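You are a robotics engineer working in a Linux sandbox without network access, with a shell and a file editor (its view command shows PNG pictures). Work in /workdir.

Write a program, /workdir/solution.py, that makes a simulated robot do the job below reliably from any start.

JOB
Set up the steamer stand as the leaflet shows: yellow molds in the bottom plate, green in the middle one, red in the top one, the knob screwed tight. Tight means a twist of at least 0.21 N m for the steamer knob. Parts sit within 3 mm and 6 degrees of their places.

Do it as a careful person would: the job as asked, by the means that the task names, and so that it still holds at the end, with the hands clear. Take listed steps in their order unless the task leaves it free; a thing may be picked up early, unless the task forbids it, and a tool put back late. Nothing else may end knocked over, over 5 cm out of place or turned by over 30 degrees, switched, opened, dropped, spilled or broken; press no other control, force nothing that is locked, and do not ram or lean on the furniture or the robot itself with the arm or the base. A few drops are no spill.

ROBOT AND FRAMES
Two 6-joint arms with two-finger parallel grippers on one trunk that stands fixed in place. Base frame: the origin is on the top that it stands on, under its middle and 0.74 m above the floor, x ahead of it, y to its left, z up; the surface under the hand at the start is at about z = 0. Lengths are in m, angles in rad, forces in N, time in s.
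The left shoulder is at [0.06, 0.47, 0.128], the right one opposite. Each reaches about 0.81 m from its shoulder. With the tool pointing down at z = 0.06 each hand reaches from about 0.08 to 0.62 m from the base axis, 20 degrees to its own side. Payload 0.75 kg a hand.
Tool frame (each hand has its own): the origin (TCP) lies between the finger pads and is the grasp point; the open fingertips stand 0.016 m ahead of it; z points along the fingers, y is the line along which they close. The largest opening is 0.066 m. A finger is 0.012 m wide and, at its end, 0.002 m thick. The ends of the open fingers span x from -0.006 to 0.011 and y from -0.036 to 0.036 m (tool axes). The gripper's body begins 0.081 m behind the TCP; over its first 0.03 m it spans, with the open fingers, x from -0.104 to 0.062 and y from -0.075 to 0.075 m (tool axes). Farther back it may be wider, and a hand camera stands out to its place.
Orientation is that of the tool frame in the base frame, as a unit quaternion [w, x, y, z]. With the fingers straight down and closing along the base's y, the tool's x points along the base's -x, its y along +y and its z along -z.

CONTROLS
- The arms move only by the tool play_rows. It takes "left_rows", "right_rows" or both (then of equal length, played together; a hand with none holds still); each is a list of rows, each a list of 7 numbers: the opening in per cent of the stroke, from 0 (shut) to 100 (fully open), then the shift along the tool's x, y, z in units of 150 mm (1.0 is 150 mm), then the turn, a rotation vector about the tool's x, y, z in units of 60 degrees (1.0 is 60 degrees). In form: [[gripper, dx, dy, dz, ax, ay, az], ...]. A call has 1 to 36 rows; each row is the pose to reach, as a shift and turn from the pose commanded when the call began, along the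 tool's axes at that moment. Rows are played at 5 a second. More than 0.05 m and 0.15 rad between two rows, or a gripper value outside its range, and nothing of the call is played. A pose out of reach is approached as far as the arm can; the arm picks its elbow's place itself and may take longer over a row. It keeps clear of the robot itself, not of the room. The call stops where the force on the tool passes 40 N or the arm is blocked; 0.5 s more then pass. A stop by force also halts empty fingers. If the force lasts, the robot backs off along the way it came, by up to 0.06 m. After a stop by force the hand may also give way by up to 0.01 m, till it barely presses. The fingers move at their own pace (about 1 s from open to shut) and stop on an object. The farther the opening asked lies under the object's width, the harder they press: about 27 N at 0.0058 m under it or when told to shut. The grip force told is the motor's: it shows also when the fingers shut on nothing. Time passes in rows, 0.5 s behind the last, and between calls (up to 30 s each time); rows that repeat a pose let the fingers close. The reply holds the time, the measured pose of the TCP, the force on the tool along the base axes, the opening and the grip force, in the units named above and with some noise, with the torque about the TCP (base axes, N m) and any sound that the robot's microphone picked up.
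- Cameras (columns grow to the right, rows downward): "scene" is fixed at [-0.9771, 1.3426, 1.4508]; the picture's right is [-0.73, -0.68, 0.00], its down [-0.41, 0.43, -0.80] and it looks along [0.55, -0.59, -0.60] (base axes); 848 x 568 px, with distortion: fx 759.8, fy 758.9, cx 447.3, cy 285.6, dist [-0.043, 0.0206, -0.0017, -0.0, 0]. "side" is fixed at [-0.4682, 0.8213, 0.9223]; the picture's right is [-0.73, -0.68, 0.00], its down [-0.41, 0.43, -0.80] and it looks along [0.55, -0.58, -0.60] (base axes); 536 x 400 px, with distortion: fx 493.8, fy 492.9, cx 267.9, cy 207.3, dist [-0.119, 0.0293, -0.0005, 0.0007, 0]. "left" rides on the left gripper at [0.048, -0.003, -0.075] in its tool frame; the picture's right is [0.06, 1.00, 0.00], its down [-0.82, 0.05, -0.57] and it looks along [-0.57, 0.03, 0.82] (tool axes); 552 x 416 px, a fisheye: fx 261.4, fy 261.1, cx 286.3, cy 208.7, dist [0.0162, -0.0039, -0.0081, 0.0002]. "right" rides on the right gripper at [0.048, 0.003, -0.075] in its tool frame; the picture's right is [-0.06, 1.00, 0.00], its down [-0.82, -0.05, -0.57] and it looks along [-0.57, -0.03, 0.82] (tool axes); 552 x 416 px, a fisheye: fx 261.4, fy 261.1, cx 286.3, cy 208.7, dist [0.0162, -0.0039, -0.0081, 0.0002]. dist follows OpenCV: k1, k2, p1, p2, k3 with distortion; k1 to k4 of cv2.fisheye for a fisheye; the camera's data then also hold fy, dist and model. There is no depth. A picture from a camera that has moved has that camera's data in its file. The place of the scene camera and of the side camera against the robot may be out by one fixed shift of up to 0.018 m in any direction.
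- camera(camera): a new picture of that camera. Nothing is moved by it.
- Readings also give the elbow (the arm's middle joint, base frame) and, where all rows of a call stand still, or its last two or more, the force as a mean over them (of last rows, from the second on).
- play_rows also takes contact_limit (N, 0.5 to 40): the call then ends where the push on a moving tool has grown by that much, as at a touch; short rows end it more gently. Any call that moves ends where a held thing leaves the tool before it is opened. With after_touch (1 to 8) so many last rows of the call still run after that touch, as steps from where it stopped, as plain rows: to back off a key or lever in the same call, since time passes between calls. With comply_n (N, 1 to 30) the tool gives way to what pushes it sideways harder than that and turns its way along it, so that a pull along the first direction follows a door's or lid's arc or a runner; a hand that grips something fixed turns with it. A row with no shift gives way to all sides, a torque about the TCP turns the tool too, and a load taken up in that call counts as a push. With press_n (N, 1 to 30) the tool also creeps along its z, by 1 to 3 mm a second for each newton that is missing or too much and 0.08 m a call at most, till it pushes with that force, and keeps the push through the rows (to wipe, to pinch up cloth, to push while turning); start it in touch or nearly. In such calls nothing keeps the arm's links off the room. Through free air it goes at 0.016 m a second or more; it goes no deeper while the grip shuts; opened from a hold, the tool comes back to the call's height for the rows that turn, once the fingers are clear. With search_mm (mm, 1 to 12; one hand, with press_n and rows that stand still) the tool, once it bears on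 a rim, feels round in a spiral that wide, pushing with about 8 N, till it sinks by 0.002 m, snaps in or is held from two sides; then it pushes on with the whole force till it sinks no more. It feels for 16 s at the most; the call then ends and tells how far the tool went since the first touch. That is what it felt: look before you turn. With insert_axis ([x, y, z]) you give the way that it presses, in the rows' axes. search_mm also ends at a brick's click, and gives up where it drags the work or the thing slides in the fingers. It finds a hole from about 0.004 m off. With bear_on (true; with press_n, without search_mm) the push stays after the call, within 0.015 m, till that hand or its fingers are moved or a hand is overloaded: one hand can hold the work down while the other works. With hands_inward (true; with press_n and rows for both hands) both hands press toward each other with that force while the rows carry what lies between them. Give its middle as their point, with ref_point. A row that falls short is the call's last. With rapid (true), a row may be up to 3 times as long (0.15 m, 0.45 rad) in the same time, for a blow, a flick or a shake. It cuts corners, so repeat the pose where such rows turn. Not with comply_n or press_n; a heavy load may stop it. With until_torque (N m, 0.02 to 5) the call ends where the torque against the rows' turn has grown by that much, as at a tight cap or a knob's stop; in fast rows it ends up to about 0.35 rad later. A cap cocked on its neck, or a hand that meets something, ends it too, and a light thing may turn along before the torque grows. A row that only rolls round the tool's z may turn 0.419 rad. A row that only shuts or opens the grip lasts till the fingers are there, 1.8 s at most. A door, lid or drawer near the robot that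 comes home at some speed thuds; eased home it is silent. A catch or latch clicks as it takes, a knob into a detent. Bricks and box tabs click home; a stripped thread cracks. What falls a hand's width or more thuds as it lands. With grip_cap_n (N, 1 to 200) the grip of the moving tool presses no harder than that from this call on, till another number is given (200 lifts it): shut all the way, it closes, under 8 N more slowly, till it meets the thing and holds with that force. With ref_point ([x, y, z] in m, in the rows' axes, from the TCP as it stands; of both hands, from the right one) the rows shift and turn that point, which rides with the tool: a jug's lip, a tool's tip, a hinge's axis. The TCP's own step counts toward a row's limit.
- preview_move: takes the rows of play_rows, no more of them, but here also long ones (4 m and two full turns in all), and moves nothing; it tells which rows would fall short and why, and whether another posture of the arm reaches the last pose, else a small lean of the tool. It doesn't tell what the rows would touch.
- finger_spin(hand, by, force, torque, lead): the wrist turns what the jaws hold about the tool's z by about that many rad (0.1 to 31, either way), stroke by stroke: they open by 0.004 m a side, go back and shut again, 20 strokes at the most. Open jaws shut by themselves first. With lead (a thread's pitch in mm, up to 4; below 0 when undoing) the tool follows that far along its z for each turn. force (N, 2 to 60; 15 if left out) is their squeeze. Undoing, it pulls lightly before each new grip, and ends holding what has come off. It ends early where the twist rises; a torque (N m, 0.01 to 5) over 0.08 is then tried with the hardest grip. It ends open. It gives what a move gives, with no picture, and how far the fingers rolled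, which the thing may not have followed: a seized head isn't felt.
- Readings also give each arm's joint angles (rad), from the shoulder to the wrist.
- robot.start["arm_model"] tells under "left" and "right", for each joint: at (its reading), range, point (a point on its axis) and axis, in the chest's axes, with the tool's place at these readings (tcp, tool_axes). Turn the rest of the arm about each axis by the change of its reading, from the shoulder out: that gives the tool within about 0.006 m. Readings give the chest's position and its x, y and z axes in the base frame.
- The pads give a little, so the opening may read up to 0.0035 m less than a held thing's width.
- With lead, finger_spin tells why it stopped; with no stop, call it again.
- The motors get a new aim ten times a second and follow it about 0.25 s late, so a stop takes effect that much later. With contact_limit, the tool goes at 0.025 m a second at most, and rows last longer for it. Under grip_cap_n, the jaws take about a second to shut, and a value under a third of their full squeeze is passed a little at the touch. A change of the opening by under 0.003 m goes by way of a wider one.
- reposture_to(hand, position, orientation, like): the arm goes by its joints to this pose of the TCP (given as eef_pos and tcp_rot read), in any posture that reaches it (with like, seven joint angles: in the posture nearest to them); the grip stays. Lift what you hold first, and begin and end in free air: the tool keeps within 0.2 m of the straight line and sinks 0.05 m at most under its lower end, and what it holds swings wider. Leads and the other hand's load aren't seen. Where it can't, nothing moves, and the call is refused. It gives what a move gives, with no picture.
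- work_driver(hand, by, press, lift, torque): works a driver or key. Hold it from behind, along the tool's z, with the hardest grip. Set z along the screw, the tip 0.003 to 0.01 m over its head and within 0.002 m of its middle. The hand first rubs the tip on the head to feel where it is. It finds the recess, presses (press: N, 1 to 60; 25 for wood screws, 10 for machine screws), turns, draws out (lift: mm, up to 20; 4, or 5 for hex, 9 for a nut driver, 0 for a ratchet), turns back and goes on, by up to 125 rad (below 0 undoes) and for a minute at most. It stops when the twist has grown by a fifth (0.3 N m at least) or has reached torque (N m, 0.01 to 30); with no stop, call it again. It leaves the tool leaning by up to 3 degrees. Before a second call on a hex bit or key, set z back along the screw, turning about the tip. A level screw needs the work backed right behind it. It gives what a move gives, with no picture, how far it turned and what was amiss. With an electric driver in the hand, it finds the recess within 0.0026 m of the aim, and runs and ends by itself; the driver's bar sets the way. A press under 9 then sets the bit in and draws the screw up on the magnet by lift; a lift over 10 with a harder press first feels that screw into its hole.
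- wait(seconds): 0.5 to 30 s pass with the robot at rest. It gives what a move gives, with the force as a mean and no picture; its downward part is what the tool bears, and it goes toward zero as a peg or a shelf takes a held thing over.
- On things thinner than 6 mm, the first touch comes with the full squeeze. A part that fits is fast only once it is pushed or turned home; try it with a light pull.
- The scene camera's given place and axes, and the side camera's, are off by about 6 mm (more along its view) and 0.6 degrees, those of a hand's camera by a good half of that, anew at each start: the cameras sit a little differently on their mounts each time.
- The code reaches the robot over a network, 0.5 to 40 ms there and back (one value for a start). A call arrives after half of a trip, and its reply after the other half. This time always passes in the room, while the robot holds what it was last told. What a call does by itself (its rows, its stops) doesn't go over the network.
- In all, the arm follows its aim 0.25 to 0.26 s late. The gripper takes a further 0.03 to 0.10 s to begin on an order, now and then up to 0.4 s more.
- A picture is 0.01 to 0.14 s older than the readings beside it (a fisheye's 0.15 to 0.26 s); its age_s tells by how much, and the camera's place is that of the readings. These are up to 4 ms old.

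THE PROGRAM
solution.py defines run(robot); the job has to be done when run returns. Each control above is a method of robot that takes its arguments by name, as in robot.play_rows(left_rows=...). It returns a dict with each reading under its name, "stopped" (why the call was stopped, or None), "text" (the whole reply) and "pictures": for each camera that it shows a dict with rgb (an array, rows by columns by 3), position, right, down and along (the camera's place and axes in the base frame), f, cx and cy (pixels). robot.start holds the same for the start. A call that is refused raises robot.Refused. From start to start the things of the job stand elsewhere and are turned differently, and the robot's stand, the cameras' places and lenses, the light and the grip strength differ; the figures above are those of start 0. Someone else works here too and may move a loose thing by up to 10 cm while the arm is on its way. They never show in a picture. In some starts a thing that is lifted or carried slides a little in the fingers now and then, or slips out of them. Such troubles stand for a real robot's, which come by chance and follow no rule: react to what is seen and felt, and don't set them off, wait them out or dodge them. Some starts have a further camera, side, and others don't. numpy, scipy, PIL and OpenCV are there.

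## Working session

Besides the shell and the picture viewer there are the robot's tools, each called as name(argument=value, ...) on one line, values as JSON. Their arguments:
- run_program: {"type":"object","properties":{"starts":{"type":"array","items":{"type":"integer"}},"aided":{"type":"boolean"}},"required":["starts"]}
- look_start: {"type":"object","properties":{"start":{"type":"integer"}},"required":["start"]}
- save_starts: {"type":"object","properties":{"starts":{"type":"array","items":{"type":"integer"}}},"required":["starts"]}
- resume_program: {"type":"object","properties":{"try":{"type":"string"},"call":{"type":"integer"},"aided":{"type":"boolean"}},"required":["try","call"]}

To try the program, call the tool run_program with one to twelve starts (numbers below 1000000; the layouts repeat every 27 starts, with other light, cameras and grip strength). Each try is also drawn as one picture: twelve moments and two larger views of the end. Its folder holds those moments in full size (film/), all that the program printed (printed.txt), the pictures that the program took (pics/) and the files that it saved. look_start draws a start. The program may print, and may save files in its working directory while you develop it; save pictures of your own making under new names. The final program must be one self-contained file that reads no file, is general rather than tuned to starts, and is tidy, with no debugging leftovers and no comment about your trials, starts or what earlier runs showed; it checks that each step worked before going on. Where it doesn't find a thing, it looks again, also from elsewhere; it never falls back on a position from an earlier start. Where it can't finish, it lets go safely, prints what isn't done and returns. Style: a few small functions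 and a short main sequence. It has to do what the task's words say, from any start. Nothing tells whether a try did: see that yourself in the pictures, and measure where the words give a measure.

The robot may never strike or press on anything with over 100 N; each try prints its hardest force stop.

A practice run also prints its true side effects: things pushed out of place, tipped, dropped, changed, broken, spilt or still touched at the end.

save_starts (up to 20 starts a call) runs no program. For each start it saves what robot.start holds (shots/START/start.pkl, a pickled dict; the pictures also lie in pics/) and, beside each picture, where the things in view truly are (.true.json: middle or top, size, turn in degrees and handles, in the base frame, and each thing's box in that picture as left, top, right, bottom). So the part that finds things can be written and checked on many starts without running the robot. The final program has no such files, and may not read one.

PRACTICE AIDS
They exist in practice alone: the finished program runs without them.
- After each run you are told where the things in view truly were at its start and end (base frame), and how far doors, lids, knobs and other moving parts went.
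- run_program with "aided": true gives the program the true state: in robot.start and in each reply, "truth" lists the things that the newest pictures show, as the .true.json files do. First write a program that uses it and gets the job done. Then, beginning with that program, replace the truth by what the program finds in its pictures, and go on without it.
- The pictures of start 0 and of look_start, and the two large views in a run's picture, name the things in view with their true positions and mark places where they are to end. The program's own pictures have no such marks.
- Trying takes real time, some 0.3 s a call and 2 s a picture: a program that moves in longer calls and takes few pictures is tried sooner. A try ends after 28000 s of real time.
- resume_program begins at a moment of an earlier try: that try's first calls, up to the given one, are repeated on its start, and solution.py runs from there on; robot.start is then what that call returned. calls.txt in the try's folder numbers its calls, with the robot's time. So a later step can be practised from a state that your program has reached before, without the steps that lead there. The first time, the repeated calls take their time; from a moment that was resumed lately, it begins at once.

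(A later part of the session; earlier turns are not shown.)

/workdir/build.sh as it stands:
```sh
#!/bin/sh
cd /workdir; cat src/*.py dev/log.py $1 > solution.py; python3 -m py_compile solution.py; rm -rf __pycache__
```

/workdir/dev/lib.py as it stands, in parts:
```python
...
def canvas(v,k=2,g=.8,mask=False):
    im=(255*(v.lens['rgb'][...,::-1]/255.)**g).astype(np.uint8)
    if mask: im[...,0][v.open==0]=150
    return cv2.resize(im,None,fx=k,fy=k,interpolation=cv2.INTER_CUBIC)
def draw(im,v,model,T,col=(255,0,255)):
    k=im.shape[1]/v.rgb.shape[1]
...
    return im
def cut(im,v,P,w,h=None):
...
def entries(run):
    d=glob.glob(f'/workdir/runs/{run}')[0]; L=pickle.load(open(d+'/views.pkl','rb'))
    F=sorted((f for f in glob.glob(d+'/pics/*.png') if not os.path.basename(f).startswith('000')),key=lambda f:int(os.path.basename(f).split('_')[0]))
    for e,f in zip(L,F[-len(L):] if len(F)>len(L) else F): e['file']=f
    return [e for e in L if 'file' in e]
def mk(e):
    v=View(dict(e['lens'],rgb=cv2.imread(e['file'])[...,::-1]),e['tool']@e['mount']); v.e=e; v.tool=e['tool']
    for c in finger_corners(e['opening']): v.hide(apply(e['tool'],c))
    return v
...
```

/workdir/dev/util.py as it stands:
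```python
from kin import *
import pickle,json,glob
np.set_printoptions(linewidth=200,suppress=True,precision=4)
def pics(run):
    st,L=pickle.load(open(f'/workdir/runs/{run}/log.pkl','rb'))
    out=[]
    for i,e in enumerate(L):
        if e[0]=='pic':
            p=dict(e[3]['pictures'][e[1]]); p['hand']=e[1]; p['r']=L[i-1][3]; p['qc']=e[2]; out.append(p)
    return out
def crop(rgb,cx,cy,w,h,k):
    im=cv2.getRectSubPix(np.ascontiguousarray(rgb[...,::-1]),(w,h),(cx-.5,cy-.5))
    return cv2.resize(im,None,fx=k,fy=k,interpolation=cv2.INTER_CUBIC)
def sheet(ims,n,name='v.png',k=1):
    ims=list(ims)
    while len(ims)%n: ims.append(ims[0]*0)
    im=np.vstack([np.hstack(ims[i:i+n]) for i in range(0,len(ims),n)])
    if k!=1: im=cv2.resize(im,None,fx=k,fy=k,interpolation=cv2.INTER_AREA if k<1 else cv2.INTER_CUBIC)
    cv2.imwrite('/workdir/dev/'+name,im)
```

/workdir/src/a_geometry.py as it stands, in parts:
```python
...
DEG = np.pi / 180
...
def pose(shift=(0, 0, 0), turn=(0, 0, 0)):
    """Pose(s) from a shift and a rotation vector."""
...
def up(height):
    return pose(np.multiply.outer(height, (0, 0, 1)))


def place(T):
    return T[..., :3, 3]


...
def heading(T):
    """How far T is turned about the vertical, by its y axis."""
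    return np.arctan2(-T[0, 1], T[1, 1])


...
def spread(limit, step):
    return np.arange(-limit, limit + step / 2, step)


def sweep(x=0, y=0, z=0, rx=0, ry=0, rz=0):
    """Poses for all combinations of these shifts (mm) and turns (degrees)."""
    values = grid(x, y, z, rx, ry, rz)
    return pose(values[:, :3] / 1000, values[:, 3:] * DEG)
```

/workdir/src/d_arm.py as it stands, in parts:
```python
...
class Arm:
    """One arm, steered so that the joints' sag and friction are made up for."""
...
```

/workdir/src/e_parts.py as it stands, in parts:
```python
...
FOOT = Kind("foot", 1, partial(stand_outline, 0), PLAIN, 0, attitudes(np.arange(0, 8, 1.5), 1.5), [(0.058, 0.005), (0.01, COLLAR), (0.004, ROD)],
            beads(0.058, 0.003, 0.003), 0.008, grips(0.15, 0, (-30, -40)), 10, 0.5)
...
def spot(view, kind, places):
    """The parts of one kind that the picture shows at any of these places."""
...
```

```bash
cd /workdir && cat src/g_steps.py src/z_main.py dev/log.py dev/lib.py dev/exp4.py
```

```text
# ---------------------------------------------------------------- steps

def plan(bench, arm, part, goal):
    """The grip (tool pose in the part's axes) that serves best both where the part lies and at the
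    goal, and the goal turned to suit it."""
    kind, turns = part.kind, sweep(rz=np.arange(0, 360, part.kind.period))
    ends = (part.pose, min(STROKE, kind.width + 0.024)), (goal, kind.width + 0.01)
    take, put = [np.array([arm.rate(T @ turns @ grip, opening, bench.posts(arm, T[0, 3] + kind.posts[0][0] + 0.02), HOVER)
                           for grip in kind.grips]) for T, opening in ends]
    worst = np.minimum(take.max(1), put.max(1))
    choice = np.argmax(2 * worst + take.max(1) + put.max(1) - 0.5 * kind.grips[:, 2, 2])
    trace('plan', kind.name, choice, take[choice].max().round(2), put[choice].max().round(2))
    if worst[choice] < 0.1:
        raise Trouble(f"the {arm.name} hand has no room to bring the {kind.name}")
    turn = turns[take[choice].argmax()]
    return turn @ kind.grips[choice], goal @ turns[put[choice].argmax()] @ inv(turn)


def pick(bench, arm, part, goal):
    """Take a part up. Gives the goal, turned as it suits the grip."""
    bench.use(arm).grip = STROKE
    for _ in range(6):
        grip, turned_goal = plan(bench, arm, part, goal)
        bench.go(arm, up(HOVER) @ part.pose @ grip)
        before, part = part, bench.look_again(arm, part)
        if agree(before.pose @ grip, part.pose @ grip, 0.006, 10):
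            break
    else:
        raise Trouble(f"it is not clear how the {part.kind.name} lies")
    arm.move(up(HOVER - 0.01) @ part.pose @ grip)
    arm.settle(part.pose @ grip)
    arm.set_grip(0)
    if abs(arm.opening - part.kind.width) > 0.004:
        raise Trouble(f"the fingers missed the {part.kind.name}")
    bench.forget(part)
    arm.load, arm.held = part, inv(arm.tool) @ part.pose
    arm.move(up(0.02) @ arm.tool)
    if part.kind is not FOOT:
        look_in_hand(arm)
    return turned_goal


def let_go(arm):
    """Open, and rise clear of the part."""
    arm.load = None
    arm.set_grip(min(STROKE, arm.opening + 0.012))
    arm.move(up(HOVER) @ arm.tool)


def set_down(bench, arm, goal):
    part = arm.load._replace(pose=goal)
    bench.go(arm, up(0.02) @ goal @ inv(arm.held))
    arm.sink(goal @ inv(arm.held), np.arange(-0.012, 0.005, 0.004))
    let_go(arm)
    bench.loose.append(part)


def place_foot(bench, views):
    """Have the foot stand on bare table where both arms work well; it is moved only if need be."""
    foot = bench.find(FOOT)
    spots = pose((*foot.pose[:2, 3], 0)) @ sweep(spread(300, 5), spread(200, 5))
    rim = apply(spots, np.vstack([ring(r, 0.005, 24)[:, :3] for r in (0.03, 0.055, 0.068)]))
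    taken = np.max([view.sample(np.float32(view.like[..., PLAIN] < 0.5) * view.open, view.project(rim)) for view in views], 0)
    faults = [gap(spots, pose(bench.left.shoulder)) - 0.475, gap(spots, pose(bench.right.shoulder)) - 0.55,
              0.19 - spots[:, 0, 3], taken.mean(1)]
    faults += [0.08 + part.kind.posts[0][0] - gap(spots, part.pose) for part in bench.loose if part.kind is not FOOT]
    goal = spots[(np.clip(faults, 0, None).sum(0) + 0.1 * gap(spots, foot.pose)).argmin()]
    trace('foot to', fmt(goal))
    if gap(goal, foot.pose) > 0.015:
        set_down(bench, bench.left, pick(bench, bench.left, foot, goal))
        foot = bench.find(FOOT)
    bench.forget(foot)
    x, y = bench.right.shoulder[:2] - foot.pose[:2, 3]
    bench.stand = pose(place(foot.pose), (0, 0, np.arctan2(y, x)))      # one hole of each plate faces the right arm
    bench.fitted.append(foot._replace(pose=np.eye(4)))


def thread(bench, arm, kind, underside):
    """Fetch a part and get the rod's tip into its bore. Gives the tool's pose at the entry."""
    over = up(ROD + underside)
    entry = inv(bench.stand) @ pick(bench, arm, bench.find(kind), bench.stand @ over)
    middle = up(0.02) @ bench.stand @ entry @ inv(arm.held)
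    beside = middle @ sweep(y=(-100, 100) if kind is PLATE else (-50, 50))
    views = []
    for T in (beside[arm.rate(beside, kind.width, bench.posts(arm, 0), 0).argmax()], middle):
        bench.go(arm, T)
        views.append(look_in_hand(arm))
    bench.sight_stand(views)
    for nudge in np.vstack([ring(r, 0, count) for r, count in ((1e-9, 1), (0.0018, 6), (0.0036, 12))])[:, :3]:
        goal = pose(nudge) @ bench.stand @ entry @ inv(arm.held)
        arm.settle(up(0.005) @ goal, 0.0005)
        inside = arm.sink(goal, (0.001, 0.004, 0.007))
        trace('peck', (nudge * 1000).round(1), inside, ((place(arm.tool) - place(goal)) * 1000).round(1), arm.reply[arm.name + '_force'])
        if inside:
            return goal
    raise Trouble(f"the {kind.name} does not go onto the rod")


def add_plate(bench):
    arm, seat = bench.left, up(deck(bench.count(PLATE) + 1))
    entry = thread(bench, arm, PLATE, 0.003)
    depth = ROD + 0.003 - seat[2, 3]
    down = arm.sink(entry, [*np.arange(0.012, depth - 0.004, 0.008), depth])
    trace('down', down, ((place(arm.tool) - place(up(-depth) @ entry)) * 1000).round(1), arm.reply[arm.name + '_force'])
    bench.fitted.append(arm.load._replace(pose=seat))
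    let_go(arm)
    bench.sight_stand([arm.look()])


def add_mold(bench, kind):
    arm, seat = bench.right, up(deck(bench.count(PLATE))) @ HOLES[2 - bench.count(kind)]
    seat = inv(bench.stand) @ pick(bench, arm, bench.find(kind), bench.stand @ seat)
    bench.go(arm, up(HOVER) @ bench.stand @ seat @ inv(arm.held))
    bench.sight_stand([look_in_hand(arm)])
    goal = bench.stand @ seat @ inv(arm.held)
    arm.settle(up(0.018) @ goal)
    down = arm.sink(goal, (-0.009, -0.003))
    trace('down', down, ((place(arm.tool) - place(goal)) * 1000).round(1))
    bench.fitted.append(arm.load._replace(pose=seat))
    let_go(arm)
    view = arm.look()
    mold = locate(view, kind, bench.stand @ seat)
    bench.sight_stand([view])
    trace('seated', fmt(inv(bench.stand @ seat) @ mold.pose), round(mold.support, 2))


def run(robot):
    bench = Bench(robot)
    for arm in bench.arms:
        arm.move(up(0.03) @ arm.tool)
        arm.anchor()
        bench.lookout(arm, 1)
        trace('camera', arm.calibrate())
    true_up(bench)
    views = bench.survey(bench.right, [CAP, *MOLDS]) + bench.survey(bench.left, [PLATE])
    place_foot(bench, views)
    for kind in MOLDS:
        add_plate(bench)
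        for _ in range(3):
            add_mold(bench, kind)
    entry = thread(bench, bench.right, CAP, 0.028)
    bench.right.sink(entry, (0.009, 0.011))
    let_go(bench.right)
    bench.use(bench.left)
import pickle
LOG=[]; TRUTH={}
def _picture(self):
    r=self.robot.camera(camera=self.name); p=r['pictures'][self.name]; self.truth=r.get('truth')
    import sys; f=sys._getframe(2)
    LOG.append(dict(lens={k:v for k,v in p.items() if k!='rgb'},hand=self.name,tool=self.tool,mount=self.mount,opening=self.opening,truth=self.truth,tag=f.f_code.co_name,t=self.reply['t'],load=self.load and self.load.kind.name,held=self.held))
    pickle.dump(LOG,open('views.pkl','wb'))
    return p
Arm.picture=_picture
def fmt(T): return f'{(place(T)*1000).round(1)} t{(T[:2,2]/DEG).round(1)} h{heading(T)/DEG:.1f}'
np.set_printoptions(linewidth=200,suppress=True,precision=4)
TR=open('trace.txt','w')
def trace(*a): print(len(LOG)-1,*a,file=TR,flush=True)
import glob,pickle,json,os,time
for _f in sorted(glob.glob('/workdir/src/[a-y]_*.py')): exec(compile(open(_f).read(),_f,'exec'))
from util import crop,sheet
np.set_printoptions(linewidth=200,suppress=True,precision=4)
def canvas(v,k=2,g=.8,mask=False):
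    im=(255*(v.lens['rgb'][...,::-1]/255.)**g).astype(np.uint8)
    if mask: im[...,0][v.open==0]=150
    return cv2.resize(im,None,fx=k,fy=k,interpolation=cv2.INTER_CUBIC)
def draw(im,v,model,T,col=(255,0,255)):
    k=im.shape[1]/v.rgb.shape[1]
    for u in xy(v.project(apply(T,v.outline(model,T)[:,:3]))): cv2.circle(im,tuple(np.rint(((u+.5)*k-.5)*16).astype(int).tolist()),12,col,-1,cv2.LINE_AA,4)
    return im
def cut(im,v,P,w,h=None):
    k=im.shape[1]/v.rgb.shape[1]; return cv2.getRectSubPix(im,(w,h or w),tuple((xy(v.project(np.array(P)))*k).round().tolist()))
def fmt(T): return f'{(place(T)*1000).round(1)} t{(T[:2,2]/DEG).round(1)} h{heading(T)/DEG:.1f}'
def entries(run):
    d=glob.glob(f'/workdir/runs/{run}')[0]; L=pickle.load(open(d+'/views.pkl','rb'))
    F=sorted((f for f in glob.glob(d+'/pics/*.png') if not os.path.basename(f).startswith('000')),key=lambda f:int(os.path.basename(f).split('_')[0]))
    for e,f in zip(L,F[-len(L):] if len(F)>len(L) else F): e['file']=f
    return [e for e in L if 'file' in e]
def mk(e):
    v=View(dict(e['lens'],rgb=cv2.imread(e['file'])[...,::-1]),e['tool']@e['mount']); v.e=e; v.tool=e['tool']
    for c in finger_corners(e['opening']): v.hide(apply(e['tool'],c))
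    return v
def label(im,s,p=(2,12),k=.4):
    cv2.putText(im,s,p,0,k,(0,0,0),3); cv2.putText(im,s,p,0,k,(255,255,255),1); return im
def xy(c): return np.stack([c.real,c.imag],-1)
def trace(*a): pass
def revive(robot):
    print(list(robot.start))
    s=dict(robot.start); s.update(robot.wait(seconds=.5))
    s['pictures']={h:robot.camera(camera=h)['pictures'][h] for h in('left','right')}
    s.setdefault('arm_model',{'left':{'point':[0,(.06,.47,0)]},'right':{'point':[0,(.06,-.47,0)]}})
    robot.start=s
def brief(r,h):
    print('  ',r['t'],r['stopped'],*[r[h+k] for k in('_eef_pos','_force','_moment','_opening')],r[h+'_joint angles'][-1],[l for l in r['text'].split('\n') if not l.startswith(('left','right','chest','t:','stopped'))])
def tr(robot,cam='right'):
    r=robot.camera(camera=cam); T=r['truth']
    print('   TRUE',[(t['name'][-4:],t['centre'],t['yaw'],t['tilt']) for t in T if t['name'][-4:] in('foot','knob')]); return {t['name'][-4:]:np.array(t['centre']) for t in T}
def run(robot):
    revive(robot)
    L,R=Arm(robot,'left'),Arm(robot,'right')
    L.move(pose((0,.06,.0))@L.tool,.03)
    R.move(up(.03)@R.tool); R.anchor()
    for k in range(8):
        T=tr(robot); K=pose(T['knob'])@up(.0175)
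        q=R.joints(K@about_y(np.pi)); q[5]=-2.8; goal=R.forward(q)
        q0=R.joints(R.tool); q1=q0.copy(); q1[5]=-2.8
        R.follow(R.forward(np.linspace(q0,q1,42)[1:]))
        R.settle(goal,.0007); R.set_grip(0); brief(R.reply,'right')
        R.play(np.array([R.command@up(.003)]*2)); brief(R.reply,'right')
        try:
            for j in range(2):
                R.play(np.array([R.command@about_z(a)@up(a*.002/6.28) for a in np.linspace(0,2.8,15)[1:]]),until_torque=.45); brief(R.reply,'right')
        except Trouble as e:
            brief(R.reply,'right'); tr(robot); R.set_grip(.05); tr(robot); break
        R.set_grip(.05)
```

```bash
cd /workdir && ./build.sh && wc solution.py && ls runs | tail -5
```

```text
  895  5423 43961 solution.py
010_start5
010_start51
010_start9
011_start5
011_start9
```

run_program(starts=[0,9], aided=true)

```text
start 0: the program crashed; ended at 134 s after 61 calls; force stops 0; side effects: st plate1 is still touched; picture: runs/012_start0/film.png
truly, at the start (base frame, m): steamer foot middle [0.223, 0.068, 0.091], turned 30.0 degrees; steamer plate middle [0.217, 0.468, 0.033], turned -179.0 degrees; batter mold middle [0.245, -0.101, 0.024], turned -95.0 degrees; batter mold middle [0.302, -0.241, 0.024], turned -95.0 degrees; batter mold middle [0.378, -0.18, 0.024], turned -95.0 degrees; steamer plate middle [0.201, 0.259, 0.033], turned 29.0 degrees; batter mold middle [0.239, -0.167, 0.024], turned -95.0 degrees; batter mold middle [0.315, -0.107, 0.024], turned -95.0 degrees; batter mold middle [0.372, -0.247, 0.024], turned -95.0 degrees; steamer plate middle [0.399, 0.347, 0.033], turned -32.0 degrees; batter mold middle [0.233, -0.234, 0.024], turned -95.0 degrees; batter mold middle [0.309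, -0.174, 0.024], turned -95.0 degrees; batter mold middle [0.404, -0.101, 0.024], turned -109.0 degrees; steamer knob middle [0.296, -0.311, 0.028], turned -95.0 degrees; steamer mold board middle [0.305, -0.207, 0.005], turned -95.0 degrees; steamer stand leaflet middle [0.586, -0.038, 0.133], turned -87.0 degrees
truly, at the end (base frame, m): steamer foot middle [0.223, 0.068, 0.091], turned 30.0 degrees; steamer plate middle [0.217, 0.468, 0.033], turned -179.0 degrees; batter mold middle [0.245, -0.101, 0.024], turned -95.0 degrees; batter mold middle [0.302, -0.241, 0.024], turned -95.0 degrees; batter mold middle [0.378, -0.18, 0.024], turned -95.0 degrees; steamer plate middle [0.221, 0.069, 0.221], turned 102.0 degrees; batter mold middle [0.239, -0.167, 0.024], turned -95.0 degrees; batter mold middle [0.315, -0.107, 0.024], turned -95.0 degrees; batter mold middle [0.372, -0.247, 0.024], turned -95.0 degrees; steamer plate middle [0.399, 0.347, 0.033], turned -32.0 degrees; batter mold middle [0.233, -0.234, 0.024], turned -95.0 degrees; batter mold middle [0.309, -0.174, 0.024], turned -95.0 degrees; batter mold middle [0.404, -0.101, 0.024], turned -109.0 degrees; steamer knob middle [0.296, -0.311, 0.028], turned -95.0 degrees; steamer mold board middle [0.305, -0.207, 0.005], turned -95.0 degrees; steamer plate board middle [0.333, 0.349, 0.005], turned -92.0 degrees
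Traceback (most recent call last):
  File "solution.py", line 876, in run
    add_plate(bench)
    ~~~~~~~~~^^^^^^^
  File "solution.py", line 839, in add_plate
    entry = thread(bench, arm, PLATE, 0.003)
  File "solution.py", line 826, in thread
    bench.sight_stand(views)
    ~~~~~~~~~~~~~~~~~^^^^^^^
  File "solution.py", line 696, in sight_stand
    raise Trouble("the stand is not where it was")
<run_path>.Trouble: the stand is not where it was

start 9: the program crashed; ended at 250 s after 134 calls; force stops 0; side effects: none; picture: runs/012_start9/film.png
truly, at the start (base frame, m): steamer foot middle [0.319, -0.005, 0.091], turned 71.0 degrees; steamer plate middle [0.222, 0.427, 0.033], turned 3.0 degrees; batter mold middle [0.196, -0.145, 0.019], turned -53.0 degrees; batter mold middle [0.316, -0.289, 0.024], turned -91.0 degrees; batter mold middle [0.443, -0.217, 0.018], turned -93.0 degrees; steamer plate middle [0.282, 0.252, 0.033], turned -86.0 degrees; batter mold middle [0.246, -0.221, 0.024], turned -91.0 degrees; batter mold middle [0.317, -0.155, 0.024], turned -91.0 degrees; batter mold middle [0.386, -0.289, 0.024], turned -91.0 degrees; steamer plate middle [0.406, 0.335, 0.033], turned -26.0 degrees; batter mold middle [0.246, -0.288, 0.024], turned -91.0 degrees; batter mold middle [0.316, -0.222, 0.024], turned -91.0 degrees; batter mold middle [0.442, -0.161, 0.018], turned -7.0 degrees; steamer knob middle [0.315, -0.36, 0.028], turned -91.0 degrees; steamer mold board middle [0.316, -0.255, 0.005], turned -91.0 degrees; steamer plate board middle [0.341, 0.33, 0.005], turned -86.0 degrees
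truly, at the end (base frame, m): steamer foot middle [0.257, 0.046, 0.091], turned 63.0 degrees; steamer plate middle [0.222, 0.427, 0.033], turned 3.0 degrees; batter mold middle [0.196, -0.145, 0.019], turned -53.0 degrees; batter mold middle [0.231, 0.075, 0.033], turned 75.0 degrees; batter mold middle [0.444, -0.217, 0.018], turned -93.0 degrees; steamer plate middle [0.257, 0.045, 0.053], turned -19.0 degrees; batter mold middle [0.246, -0.221, 0.024], turned -91.0 degrees; batter mold middle [0.317, -0.155, 0.024], turned -91.0 degrees; batter mold middle [0.385, -0.289, 0.024], turned -91.0 degrees; steamer plate middle [0.406, 0.335, 0.033], turned -26.0 degrees; batter mold middle [0.246, -0.288, 0.024], turned -91.0 degrees; batter mold middle [0.316, -0.222, 0.024], turned -91.0 degrees; batter mold middle [0.442, -0.161, 0.018], turned -7.0 degrees; steamer knob middle [0.315, -0.36, 0.028], turned -91.0 degrees; steamer plate board middle [0.341, 0.33, 0.005], turned -86.0 degrees; shipping label middle [0.245, 0.62, 0.075], turned -90.0 degrees
Traceback (most recent call last):
  File "solution.py", line 878, in run
    add_mold(bench, kind)
    ~~~~~~~~^^^^^^^^^^^^^
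  File "solution.py", line 850, in add_mold
    seat = inv(bench.stand) @ pick(bench, arm, bench.find(kind), bench.stand @ seat)
                              ~~~~^^^^^^^^^^^^^^^^^^^^^^^^^^^^^^^^^^^^^^^^^^^^^^^^^^
  File "solution.py", line 761, in pick
    grip, turned_goal = plan(bench, arm, part, goal)
                        ~~~~^^^^^^^^^^^^^^^^^^^^^^^^
  File "solution.py", line 752, in plan
    raise Trouble(f"the {arm.name} hand has no room to bring the {kind.name}")
<run_path>.Trouble: the right hand has no room to bring the yellow mold
```

```bash
cd /workdir && cat runs/012_start0/trace.txt; echo; cat runs/012_start9/trace.txt
```

```text
0 camera True
1 camera True
2 seen foot [234.3  66.3   2. ] t[0.2 0.8] h-0.3 0.59
16 offsets [ 0.2  0.3 -0.   0.3 -0.3  3.1 -0.4 -0.1 -0.3  0.8  0.2 -3.7] [0.2253 0.0676] [7, 7] 3.19
17 seen knob [ 295.8 -309.8   43.2] t[0.8 0.3] h17.2 1.0
17 seen yellow mold [ 303.4 -237.1   14.5] t[0.4 2.4] h0.2 0.7
17 seen yellow mold [ 381.  -179.4   21.4] t[-4.9  3.3] h-0.5 0.72
17 seen yellow mold [246.1 -94.3  17.8] t[0.1 2.5] h-0.1 0.65
17 seen green mold [ 316.9 -104.3   23.5] t[ 0.7 -1.2] h-0.4 0.54
17 seen green mold [ 379.3 -241.9   13.5] t[-36.5 -15.2] h1.5 0.72
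17 seen red mold [ 310.  -170.    19.4] t[ 0.4 -0.8] h-1.0 0.76
17 seen red mold [408.7 -95.2  16.8] t[-1.  -0.6] h-0.3 0.77
18 seen knob [ 295.2 -312.7   39.3] t[ 1.2 -0.6] h14.0 0.9
18 seen yellow mold [248.8 -97.9  19. ] t[0.9 3. ] h0.2 0.69
18 seen yellow mold [ 305.2 -241.2   18.9] t[1.1 3. ] h-0.3 0.77
18 seen green mold [ 377.1 -247.6   17.9] t[2.2 0.6] h-0.1 0.69
18 seen green mold [ 240.8 -165.1   19.3] t[ 4.9 -0.4] h-0.8 0.67
18 seen green mold [ 321.9 -101.2   15.6] t[0.1 0.8] h-0.2 0.59
18 seen red mold [ 236.5 -227.8   11.8] t[  1.7 -13. ] h-0.1 0.68
19 seen plate [401.  346.1  10.5] t[-0.2  0.9] h-1.8 0.95
19 seen plate [218.4 465.6  11.1] t[-0.3 -0. ] h-28.9 0.74
20 seen plate [398.2 347.   10.9] t[0.6 0. ] h-2.0 0.96
20 seen plate [215.6 468.2  10. ] t[ 0.8 -0.2] h-29.0 0.88
20 seen plate [201.  258.4  10.8] t[0.5 0. ] h-60.8 0.94
20 foot to [215.3  57.6   0. ] t[0. 0.] h-0.0
20 plan plate 0 0.9 0.98
21 again plate [202.4 259.   11.8] t[-0.   0.2] h-60.4 0.85
22 in hand plate [-0.1  1.4  0.2] t[-0.1 -0.2] h-5.3 [np.float64(0.86), np.float64(0.86)] 0.0163
23 in hand plate [-0.1  0.2  0.1] t[0.2 0. ] h-0.1 [np.float64(0.81), np.float64(0.81)] 0.0163
24 in hand plate [ 0.   0.1 -0. ] t[-0.  -0.1] h0.1 [np.float64(0.82), np.float64(0.82)] 0.0163
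24 stand [225.3  67.2   0.9] t[0.2 0.3] h-107.1 0.38 tip [225.8  68.1 181.9]

0 camera True
1 camera True
2 seen foot [318.5  27.9  -9.6] t[-2.5 -6.4] h0.1 0.69
16 offsets [ 1.6 -0.1  0.3 -5.6 -1.4 -1.5 -0.8 -0.1  0.3 -0.2  1.4  2.8] [ 0.3185 -0.0104] [7, 6] 1.07
17 seen knob [ 307.  -363.    40.9] t[-2.9  8.5] h18.6 0.97
17 seen yellow mold [ 311.6 -293.3   22.8] t[-13.1   2.1] h-0.3 0.84
17 seen yellow mold [ 438.4 -224.3   14.3] t[26.   3.6] h4.2 0.72
17 seen green mold [ 314.5 -148.5   11.2] t[ -3.  -16.6] h1.1 0.57
17 seen green mold [ 383.6 -295.1   12.3] t[-11.6  -2.3] h1.1 0.76
17 seen red mold [ 439.6 -169.5   15.5] t[23.6  1.9] h0.3 0.7
17 seen red mold [ 313.4 -222.6   14.8] t[-10.   -3.7] h0.3 0.79
18 seen yellow mold [ 193.1 -146.7   13.5] t[-35.2   4.1] h-1.3 0.83
18 seen yellow mold [ 438.  -225.5   12.7] t[26.6  4.7] h4.8 0.67
18 seen yellow mold [ 308.3 -294.1   20.2] t[6.9 0.9] h-0.9 0.65
18 seen green mold [ 381.9 -297.6   16.9] t[ 3.8 11. ] h-1.4 0.62
18 seen green mold [ 245.6 -217.1   11.9] t[ -1.9 -17.7] h-0.0 0.57
18 seen red mold [ 245.  -290.6    9.6] t[-13.2   0.2] h0.6 0.8
19 seen plate [408.6 327.4  10.6] t[0.  0.4] h3.6 0.96
19 seen plate [283.6 245.5  11.2] t[0.3 0.1] h-56.4 0.98
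19 seen plate [225.6 420.8  13.1] t[2.1 1.1] h32.3 0.95
20 seen plate [281.8 246.2  11.2] t[ 0.1 -0.7] h-56.5 0.87
20 seen plate [406.4 327.8  11.6] t[0.4 0.3] h3.5 0.98
20 seen plate [223.6 421.9  10.3] t[ 0.8 -0. ] h32.2 0.95
20 foot to [258.5  39.6   0. ] t[0. 0.] h-0.0
20 plan foot 0 0.99 0.98
21 again foot [319.7 -10.7  -1.8] t[-0.1  0.2] h0.3 0.6
21 plan plate 0 0.91 0.99
22 again plate [284.2 246.6  11.9] t[0.3 0.1] h-56.3 0.99
23 in hand plate [0.2 0.6 0.1] t[ 0.1 -0.1] h0.1 [np.float64(0.92), np.float64(0.92)] 0.0171
24 in hand plate [-0.1  0.3  0. ] t[ 0.1 -0. ] h0.0 [np.float64(0.81), np.float64(0.81)] 0.0171
25 in hand plate [-0.  0.  0.] t[-0.1  0.1] h0.1 [np.float64(0.81), np.float64(0.81)] 0.0171
25 stand [259.   39.4  -3.7] t[0.  0.1] h-111.3 0.45 tip [259.2  39.8 177.3]
25 peck [0. 0. 0.] True [-0.8  0.1 -5.6] [0.2, -0.9, 2.3]
25 down True [0.2 1.  1.2] [-0.7, 2.3, 5.9]
26 stand [258.8  41.3  -2.7] t[ 0.3 -0.1] h-111.3 0.66 tip [259.6  41.  178.3]
26 plan yellow mold 16 0.98 0.71
27 again yellow mold [ 311.2 -293.    25.2] t[-0.5  0.2] h-1.3 1.0
28 in hand yellow mold [ 1.3 -0.3 -1.9] t[-3.8 -0.3] h0.0 [np.float64(0.79), np.float64(0.82)] 0.0419
29 in hand yellow mold [-0.2  0.2  1.4] t[3.9 0.9] h0.1 [np.float64(0.94), np.float64(0.93)] 0.0414
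29 stand [258.9  41.2  -1.4] t[0.3 0.1] h-112.3 0.51 tip [259.9  41.6 179.6]
29 down True [-1.  -1.2  1.4]
30 stand [259.   40.7  -0.8] t[0.3 0.3] h-110.6 0.61 tip [260.   41.6 180.2]
30 seated [0.3 0.3 2. ] t[-1.5  0.5] h-1.9 0.89
30 plan yellow mold 15 -0.7 0.56
```

View /workdir/runs/012_start9/film.png

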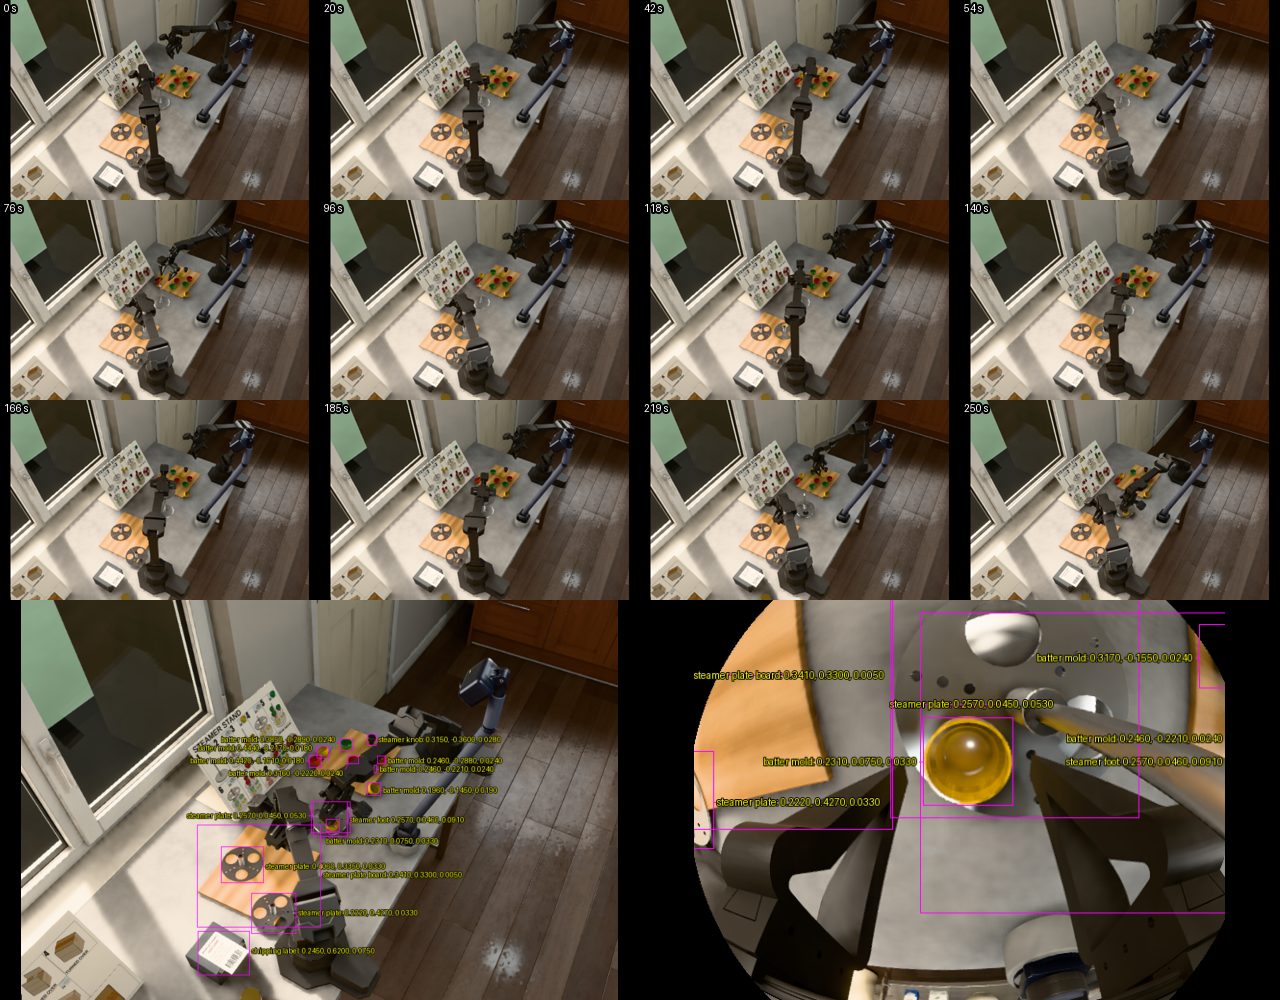

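```bash
cd /workdir && cat dev/util.py && cat > dev/log.py <<'EOF'
import pickle,sys,time
LOG=[]
def _save(): pickle.dump(LOG,open('views.pkl','wb'))
def _picture(self):
    r=self.robot.camera(camera=self.name); p=r['pictures'][self.name]; self.truth=r.get('truth')
    f=sys._getframe(2)
    LOG.append(dict(lens={k:v for k,v in p.items() if k!='rgb'},hand=self.name,tool=self.tool,mount=self.mount,opening=self.opening,truth=self.truth,tag=f.f_code.co_name,t=self.reply['t'],load=self.load and self.load.kind.name,held=self.held,marks=[],offsets=self.offsets))
    _save()
    return p
Arm.picture=_picture
def fmt(T): return f'{(place(T)*1000).round(1)} t{(T[:2,2]/DEG).round(1)}{"" if T[2,2]>0 else "INV"} h{heading(T)/DEG:.1f}'
np.set_printoptions(linewidth=200,suppress=True,precision=4,legacy='1.25')
TR=open('trace.txt','w')
def trace(*a):
    if LOG:
        for x in a:
            if isinstance(x,np.ndarray) and x.shape==(4,4): LOG[-1]['marks'].append((a[0],a[1] if isinstance(a[1],(str,int)) else None,x)); _save()
    print(len(LOG)-1,*[fmt(x) if isinstance(x,np.ndarray) and x.shape==(4,4) else round(float(x),4) if isinstance(x,(float,np.floating)) else x for x in a],file=TR,flush=True)
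EOF
cat > dev/s1.py <<'EOF'
from lib import *
E=entries('012_start0'); ims=[]
T=pose((.2253,.0672,.0009),(0,0,0))
for i in (23,24):
    v=mk(E[i]); im=canvas(v,1.5); draw(im,v,partial(stand_outline,0),T); ims.append(im)
cv2.imwrite('v.png',np.hstack(ims))
EOF
cd dev && python3 s1.py
```

```text
from kin import *
import pickle,json,glob
np.set_printoptions(linewidth=200,suppress=True,precision=4)
def pics(run):
    st,L=pickle.load(open(f'/workdir/runs/{run}/log.pkl','rb'))
    out=[]
    for i,e in enumerate(L):
        if e[0]=='pic':
            p=dict(e[3]['pictures'][e[1]]); p['hand']=e[1]; p['r']=L[i-1][3]; p['qc']=e[2]; out.append(p)
    return out
def crop(rgb,cx,cy,w,h,k):
    im=cv2.getRectSubPix(np.ascontiguousarray(rgb[...,::-1]),(w,h),(cx-.5,cy-.5))
    return cv2.resize(im,None,fx=k,fy=k,interpolation=cv2.INTER_CUBIC)
def sheet(ims,n,name='v.png',k=1):
    ims=list(ims)
    while len(ims)%n: ims.append(ims[0]*0)
    im=np.vstack([np.hstack(ims[i:i+n]) for i in range(0,len(ims),n)])
    if k!=1: im=cv2.resize(im,None,fx=k,fy=k,interpolation=cv2.INTER_AREA if k<1 else cv2.INTER_CUBIC)
    cv2.imwrite('/workdir/dev/'+name,im)
```

View /workdir/dev/v.png

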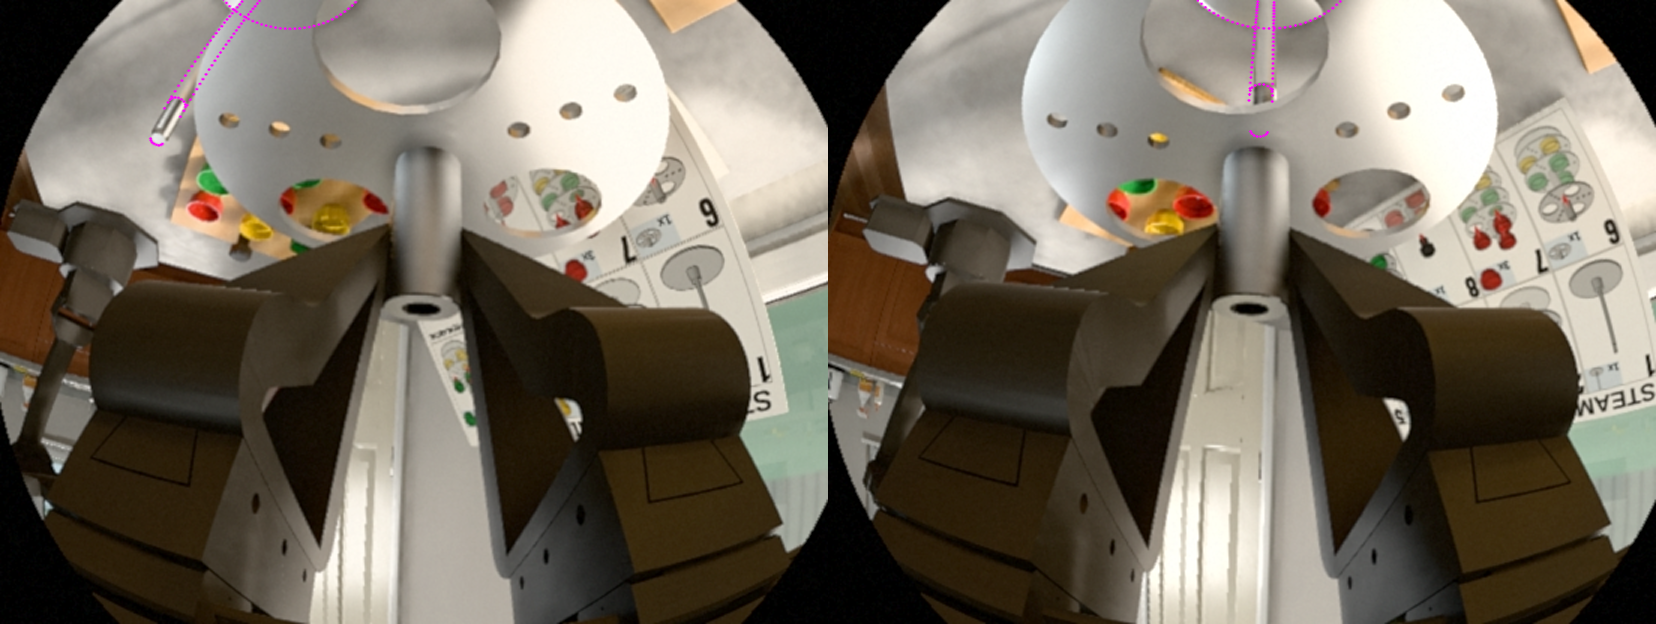

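```bash
cd /workdir && cat dev/t10.py dev/lay.py && cat > dev/s2.py <<'EOF'
from lib import *
E=entries('012_start0')
for i in range(3,17):
    v=mk(E[i]); s=spot(v,FOOT,pose((.2343,.0663,0))@sweep(spread(80,4),spread(80,4)))
    print(i,E[i]['hand'],[(fmt(p.pose),round(float(p.support),2)) for p in s])
EOF
cd dev && python3 s2.py
```

```text
from lib import *
import lib
from lay import truth
class Rb: pass
def bench_for(s):
    r=Rb(); r.start=pickle.load(open(f'../shots/{s}/start.pkl','rb')); b=Bench(r); T=truth(s)
    for a in b.arms: a.angles=a.joints(pose((.21,.32*np.sign(a.shoulder[1]),.235))@grip_pose(180,0))
    M=np.mean([t['centre'] for t in T if 'batter' in t['name']],0)
    for t in T:
        c=np.array(t['centre'])
        if 'batter' in t['name']: b.loose.append(Part(MOLDS[0],pose(c,(0,np.sign(c[0]-M[0])*t['tilt']*DEG,0)),1))
        if t['name']=='steamer plate': b.loose.append(Part(PLATE,pose((*c[:2],.013),(0,0,t['yaw']*DEG)),1))
        if t['name']=='steamer knob': b.loose.append(Part(CAP,pose((*c[:2],.038),(0,0,t['yaw']*DEG)),1))
    return b
if __name__=='__main__':
  lib.trace=lambda *a:print(a[2:],end=' ') if 0 else O.append(a[2:])
  for s,S in ((5,(.24,.05)),(9,(.21,.03)),(10,(.25,.04)),(14,(.237,.032)),(11,(.19,.06)),(7,(.19,.015))):
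    b=bench_for(s); b.stand=pose((*S,0),(0,0,np.arctan2(-.47-S[1],.06-S[0]))); b.fitted=[Part(FOOT,np.eye(4),1),Part(PLATE,up(deck(1)),1)]
    t0=time.time(); n=0
    for p in b.loose:
        O=[]
        if p.kind is MOLDS[0]:
            n+=1
            if tilt(p.pose)<.1 and n not in(2,5): continue
        for g in ([b.stand@up(deck(1))@h for h in HOLES] if p.kind is MOLDS[0] else [b.stand@up(.19)]):
            try: plan(b,b.left if p.kind is PLATE else b.right,p,g)
            except Trouble: pass
        print(s,p.kind.name[-5:],place(p.pose)[:2],round(tilt(p.pose)/DEG),[(int(-70+5*o[0] if p.kind is MOLDS[0] else o[0]),float(o[1]),float(o[2])) for o in O])
import json,glob,pickle,numpy as np,cv2
def truth(s):
    T={}
    for f in glob.glob(f'/workdir/shots/{s}/pics/*.true.json'):
        for t in json.load(open(f))['things']: T[(t['name'],tuple(t['centre']))]=t
    return list(T.values())
if __name__=='__main__':
  tiles=[]
  for s in range(27):
    im=np.full((230,400,3),255,np.uint8); k=340
    P=lambda x,y:(int(200-y*k),int(228-x*k))
    out=[]
    for t in sorted(truth(s),key=lambda t:-t['size'][0]):
        c=t['centre']; n=t['name']
        if 'board' in n or 'leaf' in n:
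            a=np.radians(t['yaw']);R=np.array([[np.cos(a),-np.sin(a)],[np.sin(a),np.cos(a)]])
            pts=[P(*(np.array(c[:2])+R@np.array([i*t['size'][0],j*t['size'][1]])/2)) for i,j in((1,1),(1,-1),(-1,-1),(-1,1))]
            cv2.polylines(im,[np.array(pts)],True,(0,120,200))
        else:
            col=(0,0,255) if t['tilt']>2 else {'batter mold':(0,150,0),'steamer foot':(255,0,0)}.get(n,(0,0,0))
            cv2.circle(im,P(*c[:2]),int(t['size'][0]/2*k),col,1,cv2.LINE_AA)
            if t['tilt']>0: out.append((n[-5:],t['tilt'],c[2]))
    cv2.putText(im,str(s),(2,20),0,.7,(0,0,0));cv2.rectangle(im,(0,0),(399,229),(0,0,0))
    tiles.append(im);print(s,out)
  tiles.append(tiles[0]*0)
  cv2.imwrite('/workdir/dev/lay.png',np.vstack([np.hstack(tiles[i*4:i*4+4]) for i in range(7)]))
3 left [('[226.1  70.1  -0.5] t[ 1.2 -3.8] h0.1', 0.54)]
4 left [('[218.4  65.5   2.2] t[0.7 1.9] h0.3', 0.71)]
5 left [('[217.9  63.7   0.3] t[ 1.5 -0.7] h0.5', 0.63)]
6 left [('[219.9  61.2   4. ] t[0.8 0.9] h0.1', 0.7)]
7 left [('[218.7  68.9   5. ] t[ 2.1 -0.5] h-0.0', 0.77)]
8 left [('[216.7  68.2  -4.7] t[-0.2 -8.5] h0.1', 0.6)]
9 left [('[218.6  65.5   3.4] t[ 3.4 -0.9] h0.9', 0.52)]
10 right [('[229.7  66.8  -2.8] t[-0.4  0.3] h-0.1', 0.65)]
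11 right [('[221.6  63.1  -2.3] t[1.4 1.8] h-0.3', 0.81)]
12 right [('[224.6  69.7  -1.4] t[ 0.2 -1.1] h-0.1', 0.72)]
13 right [('[222.3  67.9  -6.1] t[ 1.1 -0.1] h1.2', 0.65)]
14 right [('[224.   68.   -2.8] t[ 0.8 -0.4] h-0.6', 0.63)]
15 right [('[228.1  67.9  -2.9] t[-0.   0.8] h-0.1', 0.7)]
16 right [('[228.1  65.   -0.9] t[-0.9 -0.1] h0.4', 0.77)]
```

```bash
cd /workdir && cat > dev/s2.py <<'EOF'
from lib import *
E=entries('012_start0'); ims=[]
for i in (3,4,7,8,9,11):
    v=mk(E[i]); s=spot(v,FOOT,pose((.2343,.0663,0))@sweep(spread(80,4),spread(80,4)))
    im=canvas(v,2); a=cut(im,v,place(s[0].pose@up(.1)),400); draw(im,v,FOOT.model,s[0].pose); ims+=[a,cut(im,v,place(s[0].pose@up(.1)),400)]
sheet(ims,4)
EOF
cd dev && python3 s2.py
```

```text
(no output)
```

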